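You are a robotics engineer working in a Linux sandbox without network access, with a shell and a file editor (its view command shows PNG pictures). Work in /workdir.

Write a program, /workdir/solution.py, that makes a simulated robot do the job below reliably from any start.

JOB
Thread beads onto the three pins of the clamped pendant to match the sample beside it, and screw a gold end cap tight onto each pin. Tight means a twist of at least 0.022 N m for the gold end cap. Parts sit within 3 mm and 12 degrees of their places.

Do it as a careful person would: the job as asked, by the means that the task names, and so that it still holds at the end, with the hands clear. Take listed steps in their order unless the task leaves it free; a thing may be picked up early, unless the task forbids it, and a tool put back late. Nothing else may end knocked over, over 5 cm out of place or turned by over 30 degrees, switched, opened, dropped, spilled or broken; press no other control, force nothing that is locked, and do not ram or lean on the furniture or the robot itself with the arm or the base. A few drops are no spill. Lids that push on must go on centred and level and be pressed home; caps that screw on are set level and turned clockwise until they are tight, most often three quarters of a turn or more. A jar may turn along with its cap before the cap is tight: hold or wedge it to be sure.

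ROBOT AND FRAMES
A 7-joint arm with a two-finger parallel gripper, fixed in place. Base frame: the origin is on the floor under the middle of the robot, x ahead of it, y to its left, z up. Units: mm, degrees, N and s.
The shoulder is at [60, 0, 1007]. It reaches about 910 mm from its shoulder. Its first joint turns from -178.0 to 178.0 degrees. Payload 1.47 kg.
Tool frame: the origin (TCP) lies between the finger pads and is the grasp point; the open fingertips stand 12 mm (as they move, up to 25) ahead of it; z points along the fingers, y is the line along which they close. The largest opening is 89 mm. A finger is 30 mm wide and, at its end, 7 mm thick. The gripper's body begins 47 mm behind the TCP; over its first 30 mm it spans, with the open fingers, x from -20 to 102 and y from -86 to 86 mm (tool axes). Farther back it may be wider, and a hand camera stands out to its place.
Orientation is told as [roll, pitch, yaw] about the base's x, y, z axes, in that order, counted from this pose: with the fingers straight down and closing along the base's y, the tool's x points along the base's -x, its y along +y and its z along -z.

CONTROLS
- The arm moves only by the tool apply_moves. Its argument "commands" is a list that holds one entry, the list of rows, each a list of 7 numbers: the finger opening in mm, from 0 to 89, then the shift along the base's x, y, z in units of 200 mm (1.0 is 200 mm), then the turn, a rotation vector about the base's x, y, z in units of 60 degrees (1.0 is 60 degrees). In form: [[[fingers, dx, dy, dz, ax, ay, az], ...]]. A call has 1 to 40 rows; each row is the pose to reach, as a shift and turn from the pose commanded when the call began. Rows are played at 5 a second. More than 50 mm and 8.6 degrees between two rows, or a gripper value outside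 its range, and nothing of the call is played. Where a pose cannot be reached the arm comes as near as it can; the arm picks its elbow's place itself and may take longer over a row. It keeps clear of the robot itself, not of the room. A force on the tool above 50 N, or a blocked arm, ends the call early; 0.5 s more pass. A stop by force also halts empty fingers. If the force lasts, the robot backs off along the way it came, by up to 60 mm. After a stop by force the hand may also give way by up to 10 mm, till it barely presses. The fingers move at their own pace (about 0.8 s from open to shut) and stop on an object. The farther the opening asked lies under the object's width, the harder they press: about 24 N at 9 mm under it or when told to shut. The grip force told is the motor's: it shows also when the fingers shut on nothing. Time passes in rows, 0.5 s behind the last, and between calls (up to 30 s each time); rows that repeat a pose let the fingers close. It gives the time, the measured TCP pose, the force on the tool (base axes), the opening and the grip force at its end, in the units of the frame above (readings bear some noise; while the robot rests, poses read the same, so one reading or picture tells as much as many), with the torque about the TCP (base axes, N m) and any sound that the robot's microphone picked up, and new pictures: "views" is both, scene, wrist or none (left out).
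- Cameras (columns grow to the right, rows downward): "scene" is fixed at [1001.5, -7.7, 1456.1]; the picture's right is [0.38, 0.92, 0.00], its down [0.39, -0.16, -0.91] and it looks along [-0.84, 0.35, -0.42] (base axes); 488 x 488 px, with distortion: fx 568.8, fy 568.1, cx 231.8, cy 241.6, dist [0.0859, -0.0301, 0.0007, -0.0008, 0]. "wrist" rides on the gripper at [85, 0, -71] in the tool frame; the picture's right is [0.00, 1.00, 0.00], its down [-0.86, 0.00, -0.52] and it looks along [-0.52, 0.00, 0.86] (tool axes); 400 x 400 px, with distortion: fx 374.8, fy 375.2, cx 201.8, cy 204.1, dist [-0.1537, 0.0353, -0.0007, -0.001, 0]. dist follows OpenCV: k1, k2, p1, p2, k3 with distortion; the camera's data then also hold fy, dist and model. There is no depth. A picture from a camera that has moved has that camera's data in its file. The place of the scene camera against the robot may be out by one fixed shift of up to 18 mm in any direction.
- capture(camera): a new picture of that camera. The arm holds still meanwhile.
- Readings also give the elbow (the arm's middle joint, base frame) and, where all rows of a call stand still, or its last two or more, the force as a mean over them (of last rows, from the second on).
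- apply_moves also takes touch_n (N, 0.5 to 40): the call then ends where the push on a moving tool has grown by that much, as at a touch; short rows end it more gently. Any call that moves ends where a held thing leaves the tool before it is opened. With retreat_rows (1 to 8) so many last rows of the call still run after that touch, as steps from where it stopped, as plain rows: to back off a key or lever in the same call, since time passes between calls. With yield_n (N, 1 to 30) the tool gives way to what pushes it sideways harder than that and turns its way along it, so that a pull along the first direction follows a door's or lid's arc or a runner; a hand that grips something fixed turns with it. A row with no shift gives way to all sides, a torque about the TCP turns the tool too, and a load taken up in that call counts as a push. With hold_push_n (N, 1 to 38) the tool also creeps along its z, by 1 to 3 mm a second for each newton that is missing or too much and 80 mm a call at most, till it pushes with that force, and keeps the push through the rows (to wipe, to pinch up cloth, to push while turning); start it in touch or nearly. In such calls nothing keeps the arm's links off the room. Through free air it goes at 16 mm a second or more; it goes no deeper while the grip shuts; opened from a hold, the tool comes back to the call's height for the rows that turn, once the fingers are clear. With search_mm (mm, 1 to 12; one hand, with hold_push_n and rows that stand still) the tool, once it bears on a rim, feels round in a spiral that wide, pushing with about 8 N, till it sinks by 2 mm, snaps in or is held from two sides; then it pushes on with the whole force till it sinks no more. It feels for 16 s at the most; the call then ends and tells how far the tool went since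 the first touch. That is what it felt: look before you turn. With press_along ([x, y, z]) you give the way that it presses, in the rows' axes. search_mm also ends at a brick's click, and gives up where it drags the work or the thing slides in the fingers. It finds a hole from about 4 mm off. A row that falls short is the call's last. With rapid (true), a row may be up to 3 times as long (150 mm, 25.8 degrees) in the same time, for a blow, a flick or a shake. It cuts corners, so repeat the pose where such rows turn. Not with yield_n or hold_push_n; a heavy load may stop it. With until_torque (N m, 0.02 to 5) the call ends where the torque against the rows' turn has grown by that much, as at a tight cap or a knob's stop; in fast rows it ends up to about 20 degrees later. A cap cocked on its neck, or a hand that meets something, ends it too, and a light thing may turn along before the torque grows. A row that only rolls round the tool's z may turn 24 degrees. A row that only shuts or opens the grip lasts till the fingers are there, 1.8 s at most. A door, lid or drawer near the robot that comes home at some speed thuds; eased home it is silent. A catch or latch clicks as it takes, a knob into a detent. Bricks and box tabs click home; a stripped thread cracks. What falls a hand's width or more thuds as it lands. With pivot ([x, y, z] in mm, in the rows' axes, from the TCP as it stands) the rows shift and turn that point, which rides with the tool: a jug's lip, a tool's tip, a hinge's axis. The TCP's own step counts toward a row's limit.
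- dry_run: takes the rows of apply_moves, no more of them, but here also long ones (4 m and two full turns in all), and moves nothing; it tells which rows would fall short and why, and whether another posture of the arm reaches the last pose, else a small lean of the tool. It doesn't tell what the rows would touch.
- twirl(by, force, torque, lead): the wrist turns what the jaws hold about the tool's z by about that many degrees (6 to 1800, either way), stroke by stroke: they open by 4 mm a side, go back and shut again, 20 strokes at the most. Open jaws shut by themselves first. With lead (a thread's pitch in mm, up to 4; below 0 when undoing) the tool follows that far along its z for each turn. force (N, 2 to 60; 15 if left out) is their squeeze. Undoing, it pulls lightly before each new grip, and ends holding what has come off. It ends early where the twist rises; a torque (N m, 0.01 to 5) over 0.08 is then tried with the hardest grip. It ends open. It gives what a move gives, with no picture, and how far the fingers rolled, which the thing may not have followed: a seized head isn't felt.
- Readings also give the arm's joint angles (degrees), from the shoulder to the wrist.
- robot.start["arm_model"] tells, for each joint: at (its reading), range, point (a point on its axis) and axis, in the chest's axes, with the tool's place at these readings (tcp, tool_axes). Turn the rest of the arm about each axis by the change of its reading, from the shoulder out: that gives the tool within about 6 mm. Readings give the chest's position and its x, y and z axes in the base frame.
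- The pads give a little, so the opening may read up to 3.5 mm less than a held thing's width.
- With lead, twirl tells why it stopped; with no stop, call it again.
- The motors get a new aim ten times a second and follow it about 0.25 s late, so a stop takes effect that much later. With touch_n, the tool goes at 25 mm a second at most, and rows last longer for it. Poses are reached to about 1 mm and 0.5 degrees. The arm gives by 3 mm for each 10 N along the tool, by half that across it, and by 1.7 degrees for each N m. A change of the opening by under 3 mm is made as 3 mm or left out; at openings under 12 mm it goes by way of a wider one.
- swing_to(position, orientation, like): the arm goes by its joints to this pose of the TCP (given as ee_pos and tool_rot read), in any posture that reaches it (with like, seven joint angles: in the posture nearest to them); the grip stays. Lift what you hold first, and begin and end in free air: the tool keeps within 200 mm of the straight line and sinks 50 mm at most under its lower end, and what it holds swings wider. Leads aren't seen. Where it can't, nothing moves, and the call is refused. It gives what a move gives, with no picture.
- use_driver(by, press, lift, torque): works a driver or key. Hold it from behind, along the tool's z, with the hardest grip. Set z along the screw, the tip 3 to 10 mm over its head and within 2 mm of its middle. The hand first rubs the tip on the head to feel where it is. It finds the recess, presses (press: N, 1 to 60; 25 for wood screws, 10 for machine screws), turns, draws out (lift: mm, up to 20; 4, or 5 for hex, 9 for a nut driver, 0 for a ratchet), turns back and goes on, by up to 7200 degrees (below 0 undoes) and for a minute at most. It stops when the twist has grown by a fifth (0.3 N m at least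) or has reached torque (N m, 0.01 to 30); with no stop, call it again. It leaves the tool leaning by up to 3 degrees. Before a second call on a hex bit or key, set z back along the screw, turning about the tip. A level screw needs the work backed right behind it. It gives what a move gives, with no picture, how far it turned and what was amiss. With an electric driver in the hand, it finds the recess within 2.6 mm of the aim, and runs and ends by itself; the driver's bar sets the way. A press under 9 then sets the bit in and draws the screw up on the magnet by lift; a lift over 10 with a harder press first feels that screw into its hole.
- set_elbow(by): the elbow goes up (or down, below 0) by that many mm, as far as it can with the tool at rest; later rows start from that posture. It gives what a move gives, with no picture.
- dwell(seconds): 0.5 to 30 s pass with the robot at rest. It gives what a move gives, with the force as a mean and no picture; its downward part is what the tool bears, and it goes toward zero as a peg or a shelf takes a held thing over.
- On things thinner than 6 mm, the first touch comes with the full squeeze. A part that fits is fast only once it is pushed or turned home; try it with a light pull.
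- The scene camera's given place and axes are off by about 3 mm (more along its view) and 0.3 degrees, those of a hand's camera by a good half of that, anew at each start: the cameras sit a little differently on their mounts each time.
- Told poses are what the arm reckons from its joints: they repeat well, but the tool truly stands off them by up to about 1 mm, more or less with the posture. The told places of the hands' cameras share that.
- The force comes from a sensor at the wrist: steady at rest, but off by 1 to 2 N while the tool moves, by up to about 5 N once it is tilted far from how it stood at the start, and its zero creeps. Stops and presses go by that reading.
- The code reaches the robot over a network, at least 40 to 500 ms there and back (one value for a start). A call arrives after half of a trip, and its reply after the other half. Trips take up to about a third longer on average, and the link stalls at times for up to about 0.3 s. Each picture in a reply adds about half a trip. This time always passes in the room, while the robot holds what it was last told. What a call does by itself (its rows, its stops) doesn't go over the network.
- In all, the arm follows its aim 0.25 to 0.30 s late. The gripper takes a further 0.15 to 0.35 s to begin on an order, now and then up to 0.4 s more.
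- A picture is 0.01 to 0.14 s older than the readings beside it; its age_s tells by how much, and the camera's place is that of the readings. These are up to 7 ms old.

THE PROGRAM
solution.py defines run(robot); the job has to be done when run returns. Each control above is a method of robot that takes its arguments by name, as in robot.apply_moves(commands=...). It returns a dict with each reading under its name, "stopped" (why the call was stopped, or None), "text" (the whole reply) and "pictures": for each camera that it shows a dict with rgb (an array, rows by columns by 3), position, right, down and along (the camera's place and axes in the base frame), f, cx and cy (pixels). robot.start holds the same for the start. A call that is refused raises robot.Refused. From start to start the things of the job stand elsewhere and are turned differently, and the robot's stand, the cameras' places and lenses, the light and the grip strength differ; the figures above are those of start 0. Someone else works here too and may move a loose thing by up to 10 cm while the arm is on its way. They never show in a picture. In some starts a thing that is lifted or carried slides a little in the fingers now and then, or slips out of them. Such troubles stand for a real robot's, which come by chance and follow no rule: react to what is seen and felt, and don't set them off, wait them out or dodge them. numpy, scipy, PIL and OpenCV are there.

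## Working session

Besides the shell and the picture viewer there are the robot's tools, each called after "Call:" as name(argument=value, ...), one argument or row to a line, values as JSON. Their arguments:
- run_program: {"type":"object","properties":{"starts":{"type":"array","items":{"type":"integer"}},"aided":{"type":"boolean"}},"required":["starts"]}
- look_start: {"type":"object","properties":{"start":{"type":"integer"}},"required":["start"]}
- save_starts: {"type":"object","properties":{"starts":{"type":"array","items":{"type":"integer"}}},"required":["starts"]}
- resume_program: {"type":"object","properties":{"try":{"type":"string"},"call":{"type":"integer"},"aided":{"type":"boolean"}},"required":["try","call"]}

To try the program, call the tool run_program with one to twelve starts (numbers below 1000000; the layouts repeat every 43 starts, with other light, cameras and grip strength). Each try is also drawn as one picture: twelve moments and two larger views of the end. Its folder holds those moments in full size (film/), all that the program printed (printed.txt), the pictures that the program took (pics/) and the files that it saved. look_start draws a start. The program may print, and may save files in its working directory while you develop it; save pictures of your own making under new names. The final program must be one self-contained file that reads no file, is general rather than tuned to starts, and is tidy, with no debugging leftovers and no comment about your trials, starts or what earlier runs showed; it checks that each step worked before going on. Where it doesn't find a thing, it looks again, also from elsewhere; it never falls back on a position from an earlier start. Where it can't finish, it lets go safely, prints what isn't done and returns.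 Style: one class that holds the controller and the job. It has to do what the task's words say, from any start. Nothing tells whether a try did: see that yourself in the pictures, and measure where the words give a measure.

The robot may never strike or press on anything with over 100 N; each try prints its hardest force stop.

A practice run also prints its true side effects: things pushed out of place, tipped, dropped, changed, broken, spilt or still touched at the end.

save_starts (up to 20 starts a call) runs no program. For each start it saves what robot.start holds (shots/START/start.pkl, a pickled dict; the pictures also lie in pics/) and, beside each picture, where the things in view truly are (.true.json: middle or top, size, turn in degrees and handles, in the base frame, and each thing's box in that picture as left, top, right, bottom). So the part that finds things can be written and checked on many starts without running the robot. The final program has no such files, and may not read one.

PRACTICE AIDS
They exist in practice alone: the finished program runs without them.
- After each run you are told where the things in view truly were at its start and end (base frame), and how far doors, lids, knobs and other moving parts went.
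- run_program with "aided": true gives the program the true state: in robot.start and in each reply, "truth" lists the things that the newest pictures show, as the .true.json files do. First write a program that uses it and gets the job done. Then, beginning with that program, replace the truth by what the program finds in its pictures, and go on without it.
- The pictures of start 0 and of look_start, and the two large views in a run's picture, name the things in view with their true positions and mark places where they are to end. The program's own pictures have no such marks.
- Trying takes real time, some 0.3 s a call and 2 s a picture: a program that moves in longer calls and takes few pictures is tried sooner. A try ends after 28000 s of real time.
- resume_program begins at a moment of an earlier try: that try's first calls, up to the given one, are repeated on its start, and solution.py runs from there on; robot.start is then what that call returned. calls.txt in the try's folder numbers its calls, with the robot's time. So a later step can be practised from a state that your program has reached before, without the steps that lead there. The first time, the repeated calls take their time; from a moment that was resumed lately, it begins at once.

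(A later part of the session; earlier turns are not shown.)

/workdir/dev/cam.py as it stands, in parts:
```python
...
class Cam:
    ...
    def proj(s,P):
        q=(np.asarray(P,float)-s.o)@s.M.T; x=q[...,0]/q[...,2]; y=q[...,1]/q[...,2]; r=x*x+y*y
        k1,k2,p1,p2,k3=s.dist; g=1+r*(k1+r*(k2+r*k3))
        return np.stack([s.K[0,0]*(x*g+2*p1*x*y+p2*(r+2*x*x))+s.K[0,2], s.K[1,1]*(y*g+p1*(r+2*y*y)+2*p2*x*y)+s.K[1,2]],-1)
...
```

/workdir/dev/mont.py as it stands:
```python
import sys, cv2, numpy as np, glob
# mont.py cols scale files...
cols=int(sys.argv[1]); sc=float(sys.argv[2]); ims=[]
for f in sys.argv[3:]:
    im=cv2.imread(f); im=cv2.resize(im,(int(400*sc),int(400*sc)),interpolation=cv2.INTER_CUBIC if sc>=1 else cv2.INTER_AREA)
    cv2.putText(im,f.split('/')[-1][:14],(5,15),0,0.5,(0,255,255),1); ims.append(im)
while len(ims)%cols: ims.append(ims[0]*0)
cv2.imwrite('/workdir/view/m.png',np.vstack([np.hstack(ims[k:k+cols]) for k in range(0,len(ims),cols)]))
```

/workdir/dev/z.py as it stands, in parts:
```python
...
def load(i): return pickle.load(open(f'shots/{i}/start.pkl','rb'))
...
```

View /workdir/view/m.png

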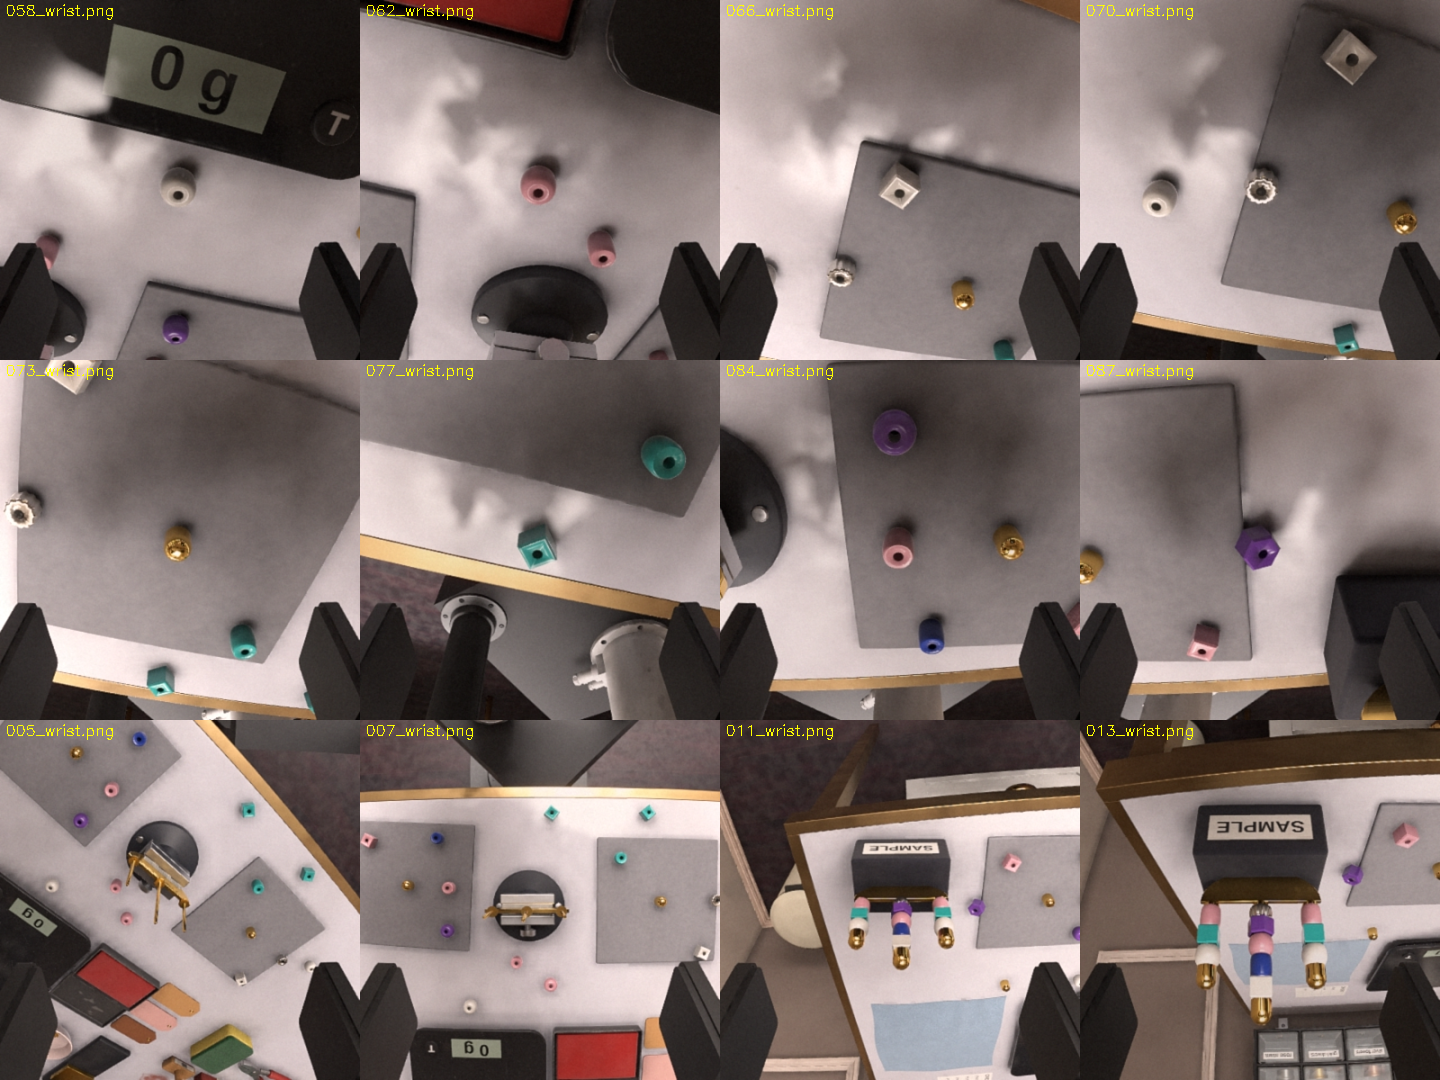

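Call:
run_program(
  starts=[2,3,4,11,21,23,39,40],
)

```text
start 2: the program ran to its end; ended at 22 s after 12 calls; force stops 0; side effects: none; picture: runs/014_start2/film.png
truly, at the start (base frame, mm): pink barrel bead middle [333.0, 415.0, 947.0], turned -179.0 degrees; teal cube bead middle [89.0, 361.0, 951.0], turned 126.0 degrees; white round bead middle [369.0, 350.0, 947.0], turned -92.0 degrees; silver ribbed bead middle [-14.0, 509.0, 944.0], turned -78.0 degrees; purple hexagonal bead middle [476.0, 225.0, 946.0], turned -105.0 degrees; pink round bead middle [207.0, 391.0, 947.0], turned -134.0 degrees; blue barrel bead middle [296.0, 138.0, 947.0], turned 108.0 degrees; white cube bead middle [56.0, 516.0, 946.0], turned -34.0 degrees; pink barrel bead middle [232.0, 450.0, 947.0], turned 180.0 degrees; teal cube bead middle [208.0, 247.0, 946.0], turned -155.0 degrees; white round bead middle [10.0, 551.0, 947.0], turned -78.0 degrees; gold end cap middle [107.0, 420.0, 952.0], turned 63.0 degrees; gold end cap middle [504.0, 259.0, 947.0], turned -4.0 degrees; gold end cap middle [344.0, 218.0, 952.0], turned 28.0 degrees; teal barrel bead middle [130.0, 355.0, 952.0], turned -20.0 degrees; flocked bead board middle [124.0, 425.0, 942.0], turned -40.0 degrees
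truly, at the end (base frame, mm): pink barrel bead middle [333.0, 415.0, 947.0], turned -179.0 degrees; teal cube bead middle [89.0, 361.0, 951.0], turned 126.0 degrees; white round bead middle [369.0, 350.0, 947.0], turned -92.0 degrees; silver ribbed bead middle [-14.0, 509.0, 944.0], turned -78.0 degrees; purple hexagonal bead middle [476.0, 225.0, 946.0], turned -105.0 degrees; pink round bead middle [207.0, 391.0, 947.0], turned -134.0 degrees; blue barrel bead middle [296.0, 138.0, 947.0], turned 108.0 degrees; white cube bead middle [56.0, 516.0, 946.0], turned -34.0 degrees; pink barrel bead middle [232.0, 450.0, 947.0], turned 180.0 degrees; teal cube bead middle [208.0, 247.0, 946.0], turned -155.0 degrees; white round bead middle [10.0, 551.0, 947.0], turned -78.0 degrees; gold end cap middle [107.0, 420.0, 952.0], turned 63.0 degrees; gold end cap middle [504.0, 259.0, 947.0], turned -4.0 degrees; gold end cap middle [344.0, 218.0, 952.0], turned 28.0 degrees; sample pendant stand middle [398.0, 91.0, 1014.0], turned -39.0 degrees; polishing cloth middle [604.0, 326.0, 941.0], its own corners [[461.0, 329.0, 941.0], [596.0, 185.0, 941.0], [741.0, 321.0, 941.0], [605.0, 465.0, 941.0]], 100% lying open
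truly, parts that move: bench scale tare button slides from 0 (shut) to 2 (open) mm: -0 at the start, -0 to -0 on the way, -0 at the end

start 3: the program ran to its end; ended at 25 s after 12 calls; force stops 0; side effects: none; picture: runs/014_start3/film.png
truly, at the start (base frame, mm): pink barrel bead middle [394.0, 323.0, 952.0], turned -46.0 degrees; teal cube bead middle [136.0, 430.0, 949.0], turned -32.0 degrees; white round bead middle [548.0, 339.0, 947.0], turned -152.0 degrees; silver ribbed bead middle [119.0, 514.0, 949.0], turned 68.0 degrees; purple hexagonal bead middle [461.0, 165.0, 946.0], turned -10.0 degrees; pink round bead middle [351.0, 464.0, 947.0], turned 99.0 degrees; blue barrel bead middle [379.0, 271.0, 952.0], turned -52.0 degrees; white cube bead middle [229.0, 536.0, 951.0], turned -156.0 degrees; pink barrel bead middle [239.0, 488.0, 952.0], turned -103.0 degrees; teal cube bead middle [318.0, 286.0, 948.0], turned 35.0 degrees; white round bead middle [359.0, 528.0, 947.0], turned 65.0 degrees; gold end cap middle [204.0, 508.0, 952.0], turned -88.0 degrees; gold end cap middle [559.0, 218.0, 947.0], turned 108.0 degrees; gold end cap middle [414.0, 277.0, 952.0], turned -66.0 degrees; teal barrel bead middle [199.0, 425.0, 952.0], turned -13.0 degrees; flocked bead board middle [185.0, 494.0, 942.0], turned -33.0 degrees
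truly, at the end (base frame, mm): pink barrel bead middle [394.0, 323.0, 952.0], turned -46.0 degrees; teal cube bead middle [136.0, 430.0, 949.0], turned -32.0 degrees; white round bead middle [548.0, 339.0, 947.0], turned -152.0 degrees; silver ribbed bead middle [119.0, 514.0, 949.0], turned 68.0 degrees; purple hexagonal bead middle [461.0, 165.0, 946.0], turned -10.0 degrees; pink round bead middle [351.0, 464.0, 947.0], turned 99.0 degrees; blue barrel bead middle [379.0, 271.0, 952.0], turned -52.0 degrees; white cube bead middle [229.0, 536.0, 951.0], turned -156.0 degrees; pink barrel bead middle [239.0, 488.0, 952.0], turned -103.0 degrees; teal cube bead middle [318.0, 286.0, 948.0], turned 35.0 degrees; white round bead middle [359.0, 528.0, 947.0], turned 65.0 degrees; gold end cap middle [204.0, 508.0, 952.0], turned -88.0 degrees; gold end cap middle [559.0, 218.0, 947.0], turned 108.0 degrees; gold end cap middle [414.0, 277.0, 952.0], turned -66.0 degrees; sample pendant stand middle [536.0, 114.0, 1014.0], turned -46.0 degrees; pink cube bead middle [389.0, 211.0, 951.0], turned -46.0 degrees
truly, parts that move: bench scale tare button slides from 0 (shut) to 2 (open) mm: -0 at the start, -0 to -0 on the way, -0 at the end

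start 4: the program ran to its end; ended at 25 s after 12 calls; force stops 0; side effects: none; picture: runs/014_start4/film.png
truly, at the start (base frame, mm): pink barrel bead middle [601.0, -136.0, 952.0], turned -62.0 degrees; teal cube bead middle [455.0, 118.0, 946.0], turned -80.0 degrees; white round bead middle [676.0, -164.0, 952.0], turned 56.0 degrees; silver ribbed bead middle [582.0, 120.0, 949.0], turned 120.0 degrees; purple hexagonal bead middle [461.0, -289.0, 946.0], turned 25.0 degrees; pink round bead middle [679.0, -52.0, 947.0], turned -49.0 degrees; blue barrel bead middle [471.0, -156.0, 947.0], turned -105.0 degrees; white cube bead middle [607.0, 85.0, 951.0], turned -70.0 degrees; pink barrel bead middle [580.0, 39.0, 952.0], turned -44.0 degrees; teal cube bead middle [552.0, -143.0, 951.0], turned -62.0 degrees; white round bead middle [630.0, 221.0, 947.0], turned 101.0 degrees; gold end cap middle [545.0, 78.0, 952.0], turned -22.0 degrees; gold end cap middle [654.0, -383.0, 947.0], turned 5.0 degrees; gold end cap middle [592.0, -173.0, 952.0], turned 135.0 degrees; sample pendant stand middle [583.0, -386.0, 1014.0], turned -88.0 degrees; pink cube bead middle [565.0, -242.0, 951.0], turned -62.0 degrees
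truly, at the end (base frame, mm): pink barrel bead middle [601.0, -136.0, 952.0], turned -62.0 degrees; teal cube bead middle [455.0, 118.0, 946.0], turned -80.0 degrees; white round bead middle [676.0, -164.0, 952.0], turned 56.0 degrees; silver ribbed bead middle [582.0, 120.0, 949.0], turned 120.0 degrees; purple hexagonal bead middle [461.0, -289.0, 946.0], turned 25.0 degrees; pink round bead middle [679.0, -52.0, 947.0], turned -49.0 degrees; blue barrel bead middle [471.0, -156.0, 947.0], turned -105.0 degrees; white cube bead middle [607.0, 85.0, 951.0], turned -70.0 degrees; pink barrel bead middle [580.0, 39.0, 952.0], turned -44.0 degrees; teal cube bead middle [552.0, -143.0, 951.0], turned -62.0 degrees; white round bead middle [630.0, 221.0, 947.0], turned 101.0 degrees; gold end cap middle [545.0, 78.0, 952.0], turned -22.0 degrees; gold end cap middle [654.0, -383.0, 947.0], turned 5.0 degrees; gold end cap middle [592.0, -173.0, 952.0], turned 135.0 degrees; sample pendant stand middle [583.0, -386.0, 1014.0], turned -88.0 degrees; pink cube bead middle [565.0, -242.0, 951.0], turned -62.0 degrees

start 11: the program ran to its end; ended at 23 s after 12 calls; force stops 0; side effects: none; picture: runs/014_start11/film.png
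truly, at the start (base frame, mm): pink barrel bead middle [169.0, 297.0, 947.0], turned 97.0 degrees; teal cube bead middle [29.0, 415.0, 951.0], turned 100.0 degrees; white round bead middle [475.0, 295.0, 947.0], turned 175.0 degrees; silver ribbed bead middle [126.0, 576.0, 944.0], turned -119.0 degrees; purple hexagonal bead middle [397.0, 195.0, 951.0], turned -18.0 degrees; pink round bead middle [286.0, 418.0, 947.0], turned 179.0 degrees; blue barrel bead middle [245.0, 215.0, 947.0], turned 37.0 degrees; white cube bead middle [117.0, 478.0, 951.0], turned -54.0 degrees; pink barrel bead middle [180.0, 347.0, 946.0], turned -124.0 degrees; teal cube bead middle [219.0, 282.0, 946.0], turned 64.0 degrees; white round bead middle [-31.0, 487.0, 947.0], turned 111.0 degrees; gold end cap middle [129.0, 418.0, 952.0], turned -41.0 degrees; gold end cap middle [428.0, 234.0, 952.0], turned -38.0 degrees; gold end cap middle [358.0, 226.0, 952.0], turned -38.0 degrees; teal barrel bead middle [133.0, 347.0, 952.0], turned -21.0 degrees; flocked bead board middle [129.0, 418.0, 942.0], turned -41.0 degrees
truly, at the end (base frame, mm): pink barrel bead middle [169.0, 297.0, 947.0], turned 97.0 degrees; teal cube bead middle [29.0, 415.0, 951.0], turned 100.0 degrees; white round bead middle [475.0, 295.0, 947.0], turned 175.0 degrees; silver ribbed bead middle [126.0, 576.0, 944.0], turned -119.0 degrees; purple hexagonal bead middle [397.0, 195.0, 951.0], turned -18.0 degrees; pink round bead middle [286.0, 418.0, 947.0], turned 179.0 degrees; blue barrel bead middle [245.0, 215.0, 947.0], turned 37.0 degrees; white cube bead middle [117.0, 478.0, 951.0], turned -54.0 degrees; pink barrel bead middle [180.0, 347.0, 946.0], turned -124.0 degrees; teal cube bead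 middle [219.0, 282.0, 946.0], turned 64.0 degrees; white round bead middle [-31.0, 487.0, 947.0], turned 111.0 degrees; gold end cap middle [129.0, 418.0, 952.0], turned -41.0 degrees; gold end cap middle [428.0, 234.0, 952.0], turned -38.0 degrees; gold end cap middle [358.0, 226.0, 952.0], turned -38.0 degrees; sample pendant stand middle [460.0, 115.0, 1014.0], turned -35.0 degrees; polishing cloth middle [604.0, 326.0, 941.0], its own corners [[461.0, 329.0, 941.0], [596.0, 185.0, 941.0], [741.0, 321.0, 941.0], [605.0, 465.0, 941.0]], 100% lying open
truly, parts that move: bench scale tare button slides from 0 (shut) to 2 (open) mm: -0 at the start, -0 to -0 on the way, -0 at the end

start 21: the program ran to its end; ended at 24 s after 12 calls; force stops 0; side effects: none; picture: runs/014_start21/film.png
truly, at the start (base frame, mm): pink barrel bead middle [357.0, 425.0, 952.0], turned -35.0 degrees; teal cube bead middle [129.0, 564.0, 951.0], turned -31.0 degrees; white round bead middle [400.0, 518.0, 947.0], turned 161.0 degrees; silver ribbed bead middle [128.0, 637.0, 949.0], turned 105.0 degrees; purple hexagonal bead middle [519.0, 327.0, 946.0], turned 76.0 degrees; pink round bead middle [361.0, 556.0, 947.0], turned 93.0 degrees; blue barrel bead middle [345.0, 356.0, 952.0], turned -35.0 degrees; white cube bead middle [303.0, 552.0, 946.0], turned -128.0 degrees; pink barrel bead middle [273.0, 529.0, 947.0], turned -60.0 degrees; teal cube bead middle [279.0, 421.0, 947.0], turned -159.0 degrees; white round bead middle [220.0, 710.0, 947.0], turned 4.0 degrees; gold end cap middle [168.0, 595.0, 952.0], turned -51.0 degrees; gold end cap middle [493.0, 377.0, 946.0], turned -45.0 degrees; gold end cap middle [391.0, 409.0, 952.0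], turned -69.0 degrees; teal barrel bead middle [161.0, 525.0, 952.0], turned -31.0 degrees; flocked bead board middle [168.0, 595.0, 942.0], turned -51.0 degrees
truly, at the end (base frame, mm): pink barrel bead middle [357.0, 425.0, 952.0], turned -35.0 degrees; teal cube bead middle [129.0, 564.0, 951.0], turned -31.0 degrees; white round bead middle [400.0, 518.0, 947.0], turned 161.0 degrees; silver ribbed bead middle [128.0, 637.0, 949.0], turned 105.0 degrees; purple hexagonal bead middle [519.0, 327.0, 946.0], turned 76.0 degrees; pink round bead middle [361.0, 556.0, 947.0], turned 93.0 degrees; blue barrel bead middle [345.0, 356.0, 952.0], turned -35.0 degrees; white cube bead middle [303.0, 552.0, 946.0], turned -128.0 degrees; pink barrel bead middle [273.0, 529.0, 947.0], turned -60.0 degrees; teal cube bead middle [279.0, 421.0, 947.0], turned -159.0 degrees; white round bead middle [220.0, 710.0, 947.0], turned 4.0 degrees; gold end cap middle [168.0, 595.0, 952.0], turned -51.0 degrees; gold end cap middle [493.0, 377.0, 946.0], turned -45.0 degrees; gold end cap middle [391.0, 409.0, 952.0], turned -69.0 degrees; sample pendant stand middle [534.0, 226.0, 1014.0], turned -43.0 degrees; pink cube bead middle [374.0, 315.0, 951.0], turned -35.0 degrees

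start 23: the program ran to its end; ended at 22 s after 12 calls; force stops 0; side effects: none; picture: runs/014_start23/film.png
truly, at the start (base frame, mm): pink barrel bead middle [341.0, 235.0, 952.0], turned -25.0 degrees; teal cube bead middle [64.0, 369.0, 951.0], turned -120.0 degrees; white round bead middle [505.0, 233.0, 947.0], turned -121.0 degrees; silver ribbed bead middle [74.0, 412.0, 949.0], turned -176.0 degrees; purple hexagonal bead middle [427.0, 137.0, 949.0], turned -103.0 degrees; pink round bead middle [250.0, 262.0, 947.0], turned 29.0 degrees; blue barrel bead middle [283.0, 153.0, 947.0], turned 113.0 degrees; white cube bead middle [232.0, 507.0, 946.0], turned -127.0 degrees; pink barrel bead middle [150.0, 377.0, 952.0], turned -40.0 degrees; teal cube bead middle [305.0, 200.0, 951.0], turned -25.0 degrees; white round bead middle [204.0, 563.0, 947.0], turned -78.0 degrees; gold end cap middle [124.0, 399.0, 952.0], turned -47.0 degrees; gold end cap middle [544.0, 197.0, 947.0], turned 47.0 degrees; gold end cap middle [376.0, 200.0, 952.0], turned -45.0 degrees; teal barrel bead middle [121.0, 328.0, 952.0], turned -27.0 degrees; flocked bead board middle [124.0, 399.0, 942.0], turned -47.0 degrees
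truly, at the end (base frame, mm): pink barrel bead middle [341.0, 235.0, 952.0], turned -25.0 degrees; teal cube bead middle [64.0, 369.0, 951.0], turned -120.0 degrees; silver ribbed bead middle [74.0, 412.0, 949.0], turned -176.0 degrees; purple hexagonal bead middle [427.0, 137.0, 949.0], turned -103.0 degrees; pink round bead middle [250.0, 262.0, 947.0], turned 29.0 degrees; blue barrel bead middle [283.0, 153.0, 947.0], turned 113.0 degrees; white cube bead middle [232.0, 507.0, 946.0], turned -127.0 degrees; pink barrel bead middle [150.0, 377.0, 952.0], turned -40.0 degrees; teal cube bead middle [305.0, 200.0, 951.0], turned -25.0 degrees; white round bead middle [204.0, 563.0, 947.0], turned -78.0 degrees; gold end cap middle [124.0, 399.0, 952.0], turned -47.0 degrees; gold end cap middle [544.0, 197.0, 947.0], turned 47.0 degrees; gold end cap middle [376.0, 200.0, 952.0], turned -45.0 degrees; sample pendant stand middle [498.0, 98.0, 1014.0], turned -44.0 degrees; polishing cloth middle [640.0, 290.0, 941.0], its own corners [[496.0, 293.0, 941.0], [631.0, 150.0, 941.0], [776.0, 286.0, 941.0], [641.0, 429.0, 941.0]], 100% lying open; pink cube bead middle [376.0, 129.0, 951.0], turned -25.0 degrees
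truly, parts that move: bench scale tare button slides from 0 (shut) to 2 (open) mm: -0 at the start, -0 to -0 on the way, -0 at the end

start 39: the program ran to its end; ended at 28 s after 12 calls; force stops 0; side effects: none; picture: runs/014_start39/film.png
truly, at the start (base frame, mm): teal cube bead middle [-6.0, 501.0, 946.0], turned 125.0 degrees; white round bead middle [315.0, 481.0, 947.0], turned -66.0 degrees; silver ribbed bead middle [41.0, 626.0, 949.0], turned -153.0 degrees; purple hexagonal bead middle [344.0, 316.0, 951.0], turned 41.0 degrees; pink round bead middle [202.0, 630.0, 947.0], turned -27.0 degrees; blue barrel bead middle [257.0, 331.0, 952.0], turned 54.0 degrees; white cube bead middle [125.0, 653.0, 951.0], turned 6.0 degrees; pink barrel bead middle [86.0, 425.0, 947.0], turned 112.0 degrees; teal cube bead middle [181.0, 329.0, 947.0], turned 134.0 degrees; white round bead middle [91.0, 715.0, 947.0], turned -76.0 degrees; gold end cap middle [99.0, 593.0, 952.0], turned -34.0 degrees; gold end cap middle [447.0, 372.0, 947.0], turned -73.0 degrees; gold end cap middle [294.0, 341.0, 952.0], turned -45.0 degrees; pink cube bead middle [294.0, 270.0, 951.0], turned -25.0 degrees; sample pendant stand middle [467.0, 253.0, 1014.0], turned -14.0 degrees; flocked bead board middle [294.0, 341.0, 942.0], turned -45.0 degrees
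truly, at the end (base frame, mm): teal cube bead middle [-6.0, 501.0, 946.0], turned 125.0 degrees; white round bead middle [315.0, 481.0, 947.0], turned -66.0 degrees; silver ribbed bead middle [41.0, 626.0, 949.0], turned -153.0 degrees; purple hexagonal bead middle [344.0, 316.0, 951.0], turned 41.0 degrees; pink round bead middle [202.0, 630.0, 947.0], turned -27.0 degrees; blue barrel bead middle [257.0, 331.0, 952.0], turned 54.0 degrees; white cube bead middle [125.0, 653.0, 951.0], turned 6.0 degrees; pink barrel bead middle [86.0, 425.0, 947.0], turned 112.0 degrees; teal cube bead middle [181.0, 329.0, 947.0], turned 134.0 degrees; white round bead middle [91.0, 715.0, 947.0], turned -76.0 degrees; gold end cap middle [99.0, 593.0, 952.0], turned -34.0 degrees; gold end cap middle [447.0, 372.0, 947.0], turned -73.0 degrees; gold end cap middle [294.0, 341.0, 952.0], turned -45.0 degrees; sample pendant stand middle [467.0, 253.0, 1014.0], turned -14.0 degrees; polishing cloth middle [569.0, 432.0, 941.0], its own corners [[425.0, 435.0, 941.0], [560.0, 291.0, 941.0], [705.0, 427.0, 941.0], [570.0, 571.0, 941.0]], 100% lying open; pink cube bead middle [294.0, 270.0, 951.0], turned -25.0 degrees
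truly, parts that move: bench scale tare button slides from 0 (shut) to 2 (open) mm: -0 at the start, -0 to -0 on the way, -0 at the end

start 40: the program ran to its end; ended at 23 s after 12 calls; force stops 0; side effects: none; picture: runs/014_start40/film.png
truly, at the start (base frame, mm): pink barrel bead middle [489.0, 148.0, 947.0], turned 66.0 degrees; teal cube bead middle [341.0, 248.0, 951.0], turned -69.0 degrees; white round bead middle [485.0, -97.0, 952.0], turned 131.0 degrees; silver ribbed bead middle [371.0, 395.0, 944.0], turned 57.0 degrees; purple hexagonal bead middle [419.0, -193.0, 946.0], turned 160.0 degrees; pink round bead middle [442.0, 199.0, 952.0], turned -69.0 degrees; blue barrel bead middle [311.0, 8.0, 947.0], turned 7.0 degrees; white cube bead middle [478.0, 236.0, 947.0], turned 69.0 degrees; pink barrel bead middle [392.0, 198.0, 952.0], turned -69.0 degrees; teal cube bead middle [360.0, -53.0, 951.0], turned -66.0 degrees; white round bead middle [472.0, 378.0, 947.0], turned 105.0 degrees; gold end cap middle [391.0, 248.0, 952.0], turned -89.0 degrees; gold end cap middle [518.0, -105.0, 947.0], turned 170.0 degrees; gold end cap middle [407.0, -107.0, 951.0], turned 92.0 degrees; pink cube bead middle [363.0, -140.0, 951.0], turned -72.0 degrees; flocked bead board middle [414.0, -91.0, 942.0], turned -89.0 degrees
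truly, at the end (base frame, mm): pink barrel bead middle [489.0, 148.0, 947.0], turned 66.0 degrees; teal cube bead middle [341.0, 248.0, 951.0], turned -69.0 degrees; white round bead middle [485.0, -97.0, 952.0], turned 131.0 degrees; silver ribbed bead middle [371.0, 395.0, 944.0], turned 57.0 degrees; purple hexagonal bead middle [419.0, -193.0, 946.0], turned 160.0 degrees; pink round bead middle [442.0, 199.0, 952.0], turned -69.0 degrees; blue barrel bead middle [311.0, 8.0, 947.0], turned 7.0 degrees; white cube bead middle [478.0, 236.0, 947.0], turned 69.0 degrees; pink barrel bead middle [392.0, 198.0, 952.0], turned -69.0 degrees; teal cube bead middle [360.0, -53.0, 951.0], turned -66.0 degrees; white round bead middle [472.0, 378.0, 947.0], turned 105.0 degrees; gold end cap middle [391.0, 248.0, 952.0], turned -89.0 degrees; gold end cap middle [518.0, -105.0, 947.0], turned 170.0 degrees; gold end cap middle [407.0, -107.0, 951.0], turned 92.0 degrees; sample pendant stand middle [389.0, -247.0, 1014.0], turned -108.0 degrees; polishing cloth middle [657.0, -197.0, 941.0], its own corners [[558.0, -94.0, 941.0], [552.0, -291.0, 941.0], [751.0, -297.0, 941.0], [757.0, -100.0, 941.0]], 100% lying open
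truly, parts that move: bench scale tare button slides from 0 (shut) to 2 (open) mm: -0 at the start, -0 to -0 on the way, -0 at the end
```

```bash
cd /workdir; ls runs/014_start2/pics; python dev/mont.py 4 1.0 runs/014_start2/pics/*_wrist.png
```

```text
000_scene.json
000_scene.png
000_wrist.json
000_wrist.png
002_wrist.json
002_wrist.png
003_wrist.json
003_wrist.png
004_wrist.json
004_wrist.png
006_wrist.json
006_wrist.png
007_wrist.json
007_wrist.png
008_wrist.json
008_wrist.png
010_wrist.json
010_wrist.png
011_wrist.json
011_wrist.png
012_wrist.json
012_wrist.png
014_wrist.json
014_wrist.png
015_wrist.json
015_wrist.png
```

View /workdir/view/m.png

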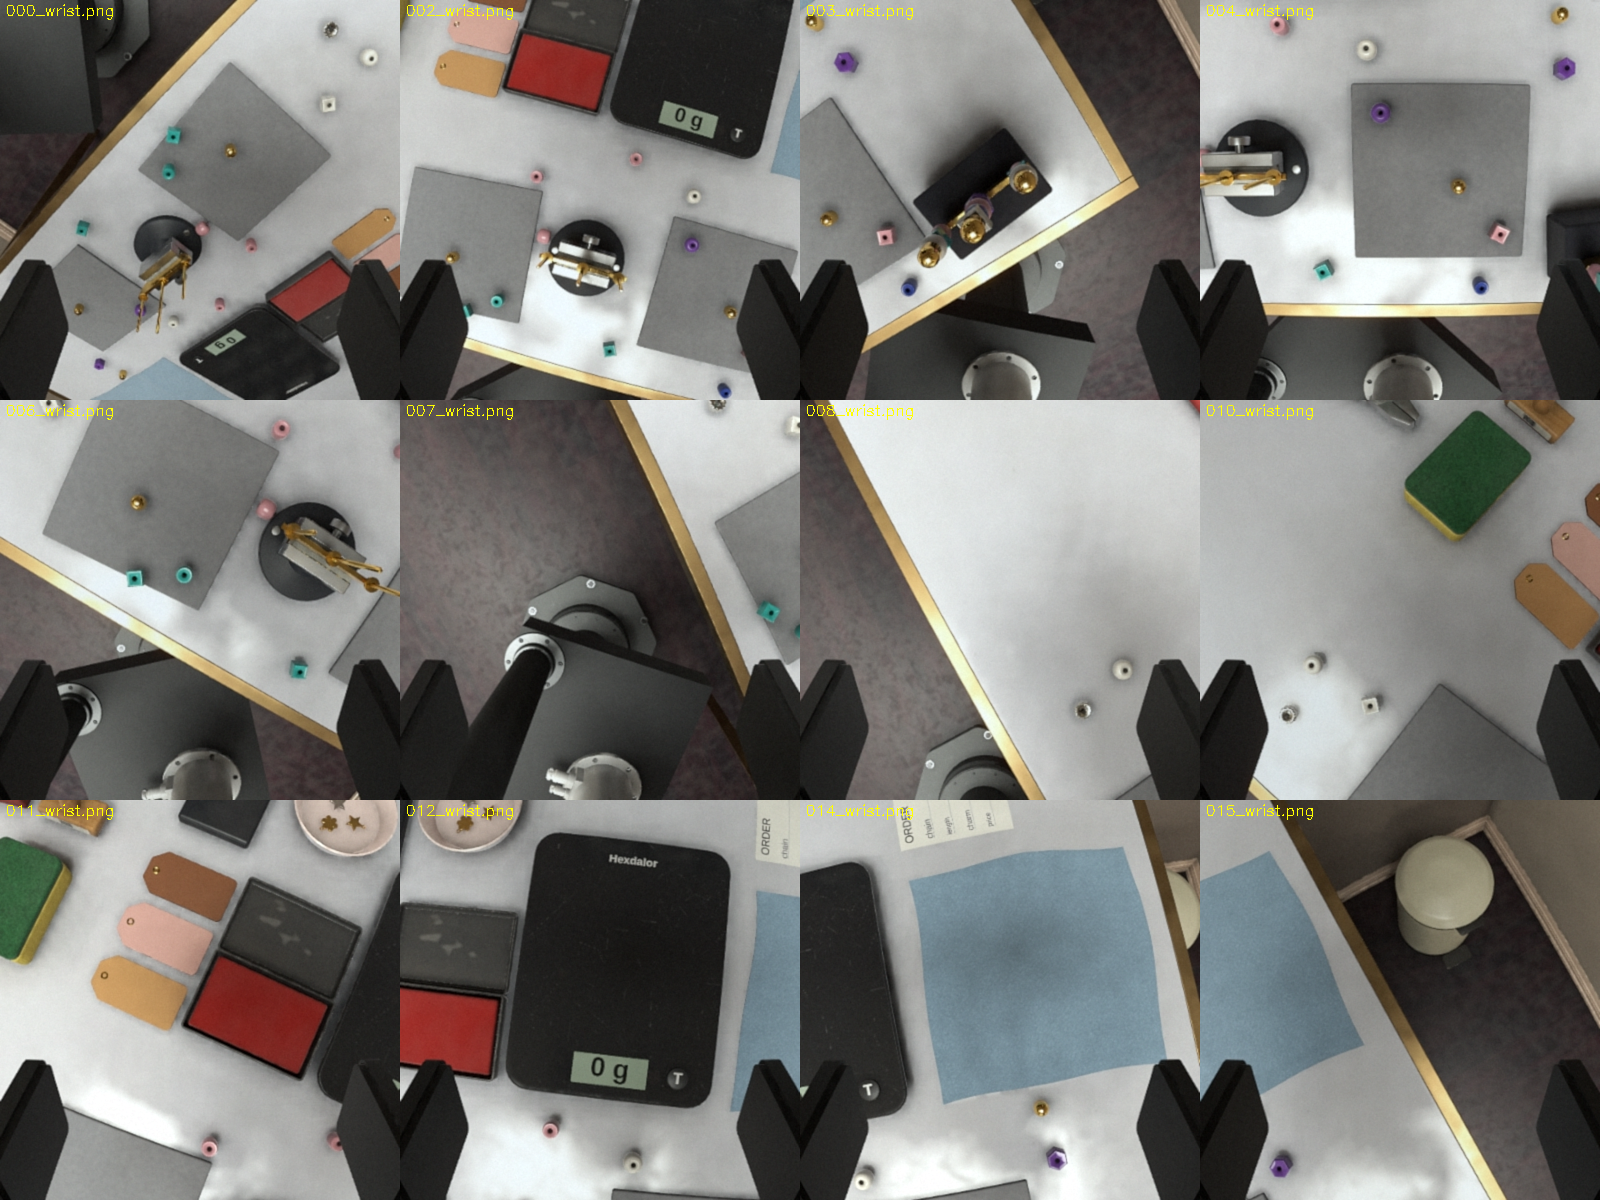

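```bash
cd /workdir && cat > dev/data.py <<'E'
import pickle, json, glob, numpy as np, cv2, sys
sys.path.insert(0,'/workdir/dev')
from cam import *
def things(start):
    T={}
    for f in glob.glob(f'/workdir/shots/{start}/pics/*.true.json'):
        for t in json.load(open(f))['things']:
            T[(t['name'],tuple(t['centre']) if 'centre' in t else 0)]=t
    return [t for t in T.values() if 'centre' in t]
def pieces(start): return [t for t in things(start) if t['name'].endswith('bead') or t['name'].endswith('cap')]
def views(run,tags=None):
    L=pickle.load(open(run+'/log.pkl','rb'))
    return [(tag,Cam(d['pictures']['wrist'])) for tag,d in L if d.get('pictures') and 'wrist' in d['pictures'] and (tags is None or tag in tags)]
E
cat > dev/t5.py <<'E'
from data import *
rows=[]
for s in (2,3,4,11,21,23,39,40):
    V=views(f'/workdir/runs/014_start{s}',('A','B'))
    row=[];row2=[]
    for t in pieces(s):
        if not (t['name'].startswith('white') or t['name'].startswith('silver')): continue
        best=min(V,key=lambda v:np.linalg.norm(v[1].proj(t['centre'])-[200,180]))[1]
        uv=best.proj(t['centre']); c=cv2.getRectSubPix(best.rgb,(40,40),tuple(map(float,uv)))
        f=cv2.GaussianBlur(c.astype(np.float32),(0,0),0.8)+4
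        y=np.log(f[...,0]+f[...,1])-np.log(2*f[...,2]); y-=np.median(y)
        row.append(cv2.resize(c,(120,120),interpolation=cv2.INTER_CUBIC)[:,:,::-1])
        row.append(cv2.cvtColor(cv2.resize(np.clip(128+y*800,0,255).astype(np.uint8),(120,120)),cv2.COLOR_GRAY2BGR))
    while len(row)<8: row.append(row[0]*0)
    rows.append(np.hstack(row))
cv2.imwrite('/workdir/view/m.png',np.vstack(rows))
E
cd dev && python t5.py
```

```text
(no output)
```

View /workdir/view/m.png

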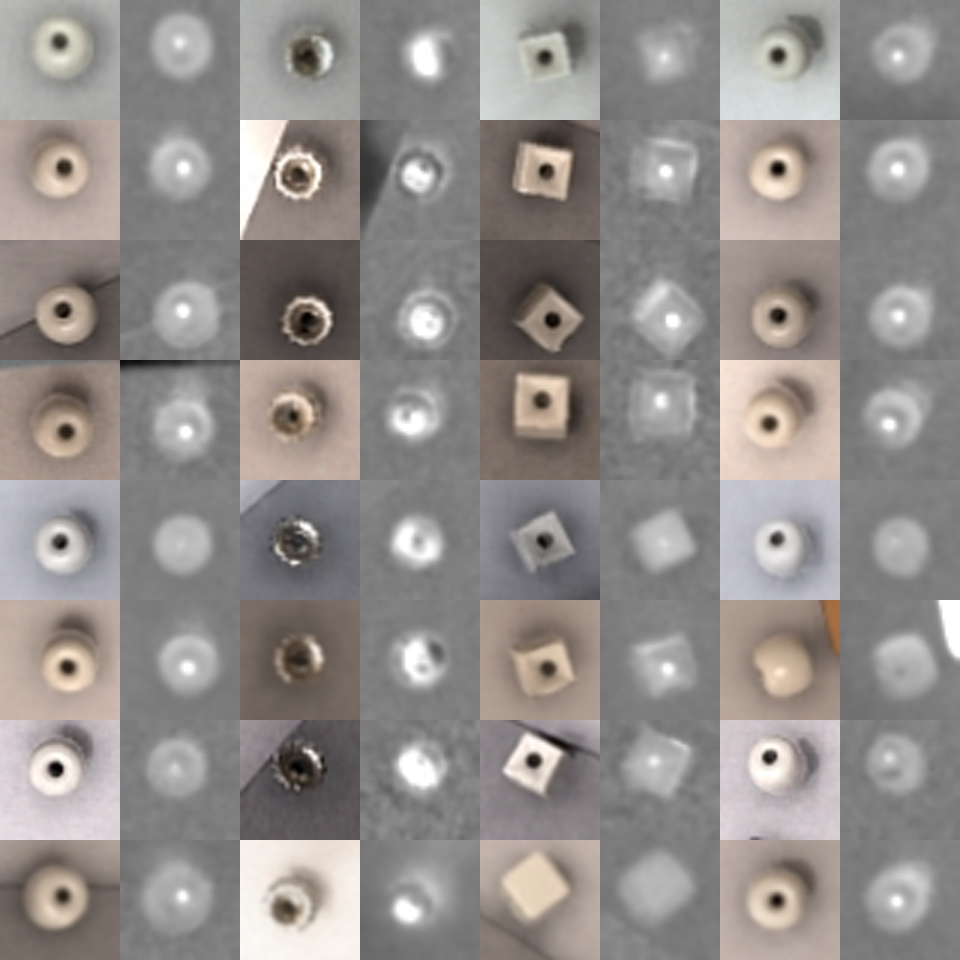

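```bash
cd /workdir && cat > dev/t6.py <<'E'
from data import *
# chroma of each kind relative to the bench, from survey views
import collections
D=collections.defaultdict(list)
def chroma(rgb):
    f=np.log(cv2.GaussianBlur(rgb.astype(np.float32),(0,0),0.8)+4)
    return np.dstack([f[...,0]-f[...,1],(f[...,0]+f[...,1])/2-f[...,2]]),f.mean(2)
for s in (2,3,4,11,21,23,39,40):
    V=views(f'/workdir/runs/014_start{s}',('A','B',''))
    C=[chroma(v.rgb) for _,v in V]
    allc=np.concatenate([c[l>np.percentile(l,50)][::7] for c,l in C]); ref=np.median(allc,0)
    print(s,ref.round(3),'per view',np.array([np.median(c[l>np.percentile(l,50)],0)-ref for c,l in C]).round(2)[:,1])
    for t in pieces(s):
        for (_,v),(c,l) in zip(V,C):
            uv=v.proj(t['centre'])
            if not(20<uv[0]<380 and 20<uv[1]<250): continue
            yy,xx=np.mgrid[:400,:400]; r=np.hypot(xx-uv[0],yy-uv[1])*np.linalg.norm(v.o-t['centre'])/375
            m=(r<5); ring=(r>12)&(r<16)
            D[t['name'].split()[0]].append([*(np.median(c[m],0)-ref),*(np.median(c[ring],0)-ref),np.median(l[m])-np.percentile(l,85),np.median(l[ring])-np.percentile(l,85),l[m].std()])
np.set_printoptions(suppress=True,linewidth=150)
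for k,v in D.items():
    v=np.array(v); print(k,len(v)); print(np.percentile(v,[3,50,97],axis=0).round(2))
E
cd dev && python t6.py
```

```text
2 [-0.008  0.008] per view [ 0.   -0.    0.01 -0.   -0.    0.03 -0.01 -0.    0.   -0.    0.    0.  ]
3 [0.085 0.085] per view [ 0.   -0.01  0.04  0.01  0.    0.05 -0.02 -0.01 -0.   -0.01 -0.    0.06]
4 [0.079 0.071] per view [ 0.04 -0.01  0.02 -0.   -0.    0.01  0.01  0.01 -0.   -0.01 -0.01  0.03]
11 [0.11  0.119] per view [ 0.    0.    0.    0.    0.    0.02 -0.   -0.01  0.   -0.   -0.01 -0.  ]
21 [ 0.    -0.048] per view [-0.   -0.01  0.01 -0.    0.    0.02  0.02 -0.   -0.   -0.01 -0.    0.04]
23 [0.094 0.106] per view [-0.   -0.    0.01 -0.   -0.    0.02 -0.01 -0.    0.   -0.   -0.    0.02]
39 [ 0.045 -0.001] per view [ 0.15 -0.    0.01 -0.   -0.    0.03  0.01 -0.01 -0.   -0.01 -0.01  0.  ]
40 [0.076 0.081] per view [-0.    0.    0.   -0.    0.    0.03 -0.01 -0.01  0.01  0.   -0.    0.  ]
pink 55
[[ 0.23  0.08 -0.01 -0.01 -0.46 -0.63  0.09]
 [ 0.29  0.12  0.01 -0.   -0.3  -0.24  0.26]
 [ 0.32  0.14  0.02  0.02 -0.07  0.06  0.47]]
teal 44
[[-1.13 -0.51 -0.02 -0.02 -0.75 -0.65  0.01]
 [-0.82 -0.35 -0.01 -0.   -0.54 -0.38  0.34]
 [-0.49 -0.2   0.01  0.02 -0.03  0.25  0.49]]
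white 47
[[-0.    0.04 -0.   -0.01 -0.37 -0.61  0.08]
 [ 0.01  0.07  0.    0.   -0.05 -0.21  0.22]
 [ 0.03  0.09  0.01  0.02  0.14  0.11  0.41]]
silver 13
[[ 0.01  0.07 -0.01 -0.01 -1.13 -0.74  0.18]
 [ 0.03  0.11  0.   -0.   -0.63 -0.42  0.35]
 [ 0.07  0.15  0.02  0.02 -0.23  0.16  0.47]]
purple 13
[[ 0.36 -0.49 -0.   -0.02 -1.07 -0.74  0.14]
 [ 0.43 -0.47  0.   -0.01 -0.78 -0.19  0.29]
 [ 0.46 -0.41  0.01  0.01 -0.38  0.14  0.44]]
gold 38
[[ 0.12  0.34 -0.   -0.01 -1.02 -0.8   0.11]
 [ 0.18  0.54  0.01  0.01 -0.73 -0.48  0.3 ]
 [ 0.26  0.75  0.01  0.02 -0.54 -0.16  0.4 ]]
blue 9
[[-0.27 -0.86 -0.01 -0.01 -1.15 -0.61  0.21]
 [-0.2  -0.75 -0.   -0.   -1.04 -0.45  0.39]
 [-0.07 -0.35  0.01  0.01 -0.68 -0.1   0.48]]
```

```bash
cd /workdir && ls runs/005_start0/pics/*.png runs/007_start0/pics/*.png runs/009_start0/pics/*.png | sed 's/runs.//; s/_start0.pics//' | tr '\n' ' '; python dev/mont.py 4 1.0 $(ls runs/005_start0/pics/*wrist.png | sed -n '2,4p') $(ls runs/007_start0/pics/*wrist.png | sed -n '2,10p')
```

```text
005/000_scene.png 005/000_wrist.png 005/002_wrist.png 005/003_wrist.png 005/005_wrist.png 005/006_wrist.png 005/007_wrist.png 005/009_wrist.png 005/011_wrist.png 005/013_wrist.png 007/000_scene.png 007/000_wrist.png 007/003_wrist.png 007/005_wrist.png 007/006_wrist.png 007/008_wrist.png 007/009_wrist.png 007/010_wrist.png 007/012_wrist.png 007/013_wrist.png 007/014_wrist.png 007/015_wrist.png 007/016_wrist.png 007/018_wrist.png 007/020_wrist.png 007/021_wrist.png 007/023_wrist.png 007/024_wrist.png 007/025_wrist.png 007/027_wrist.png 009/027_wrist.png 009/028_wrist.png 009/030_wrist.png 009/033_wrist.png 009/035_wrist.png 009/039_wrist.png 009/044_wrist.png 009/046_wrist.png 009/049_wrist.png 009/053_wrist.png 009/055_wrist.png 009/058_wrist.png 009/060_wrist.png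 009/064_wrist.png 009/065_wrist.png 
```

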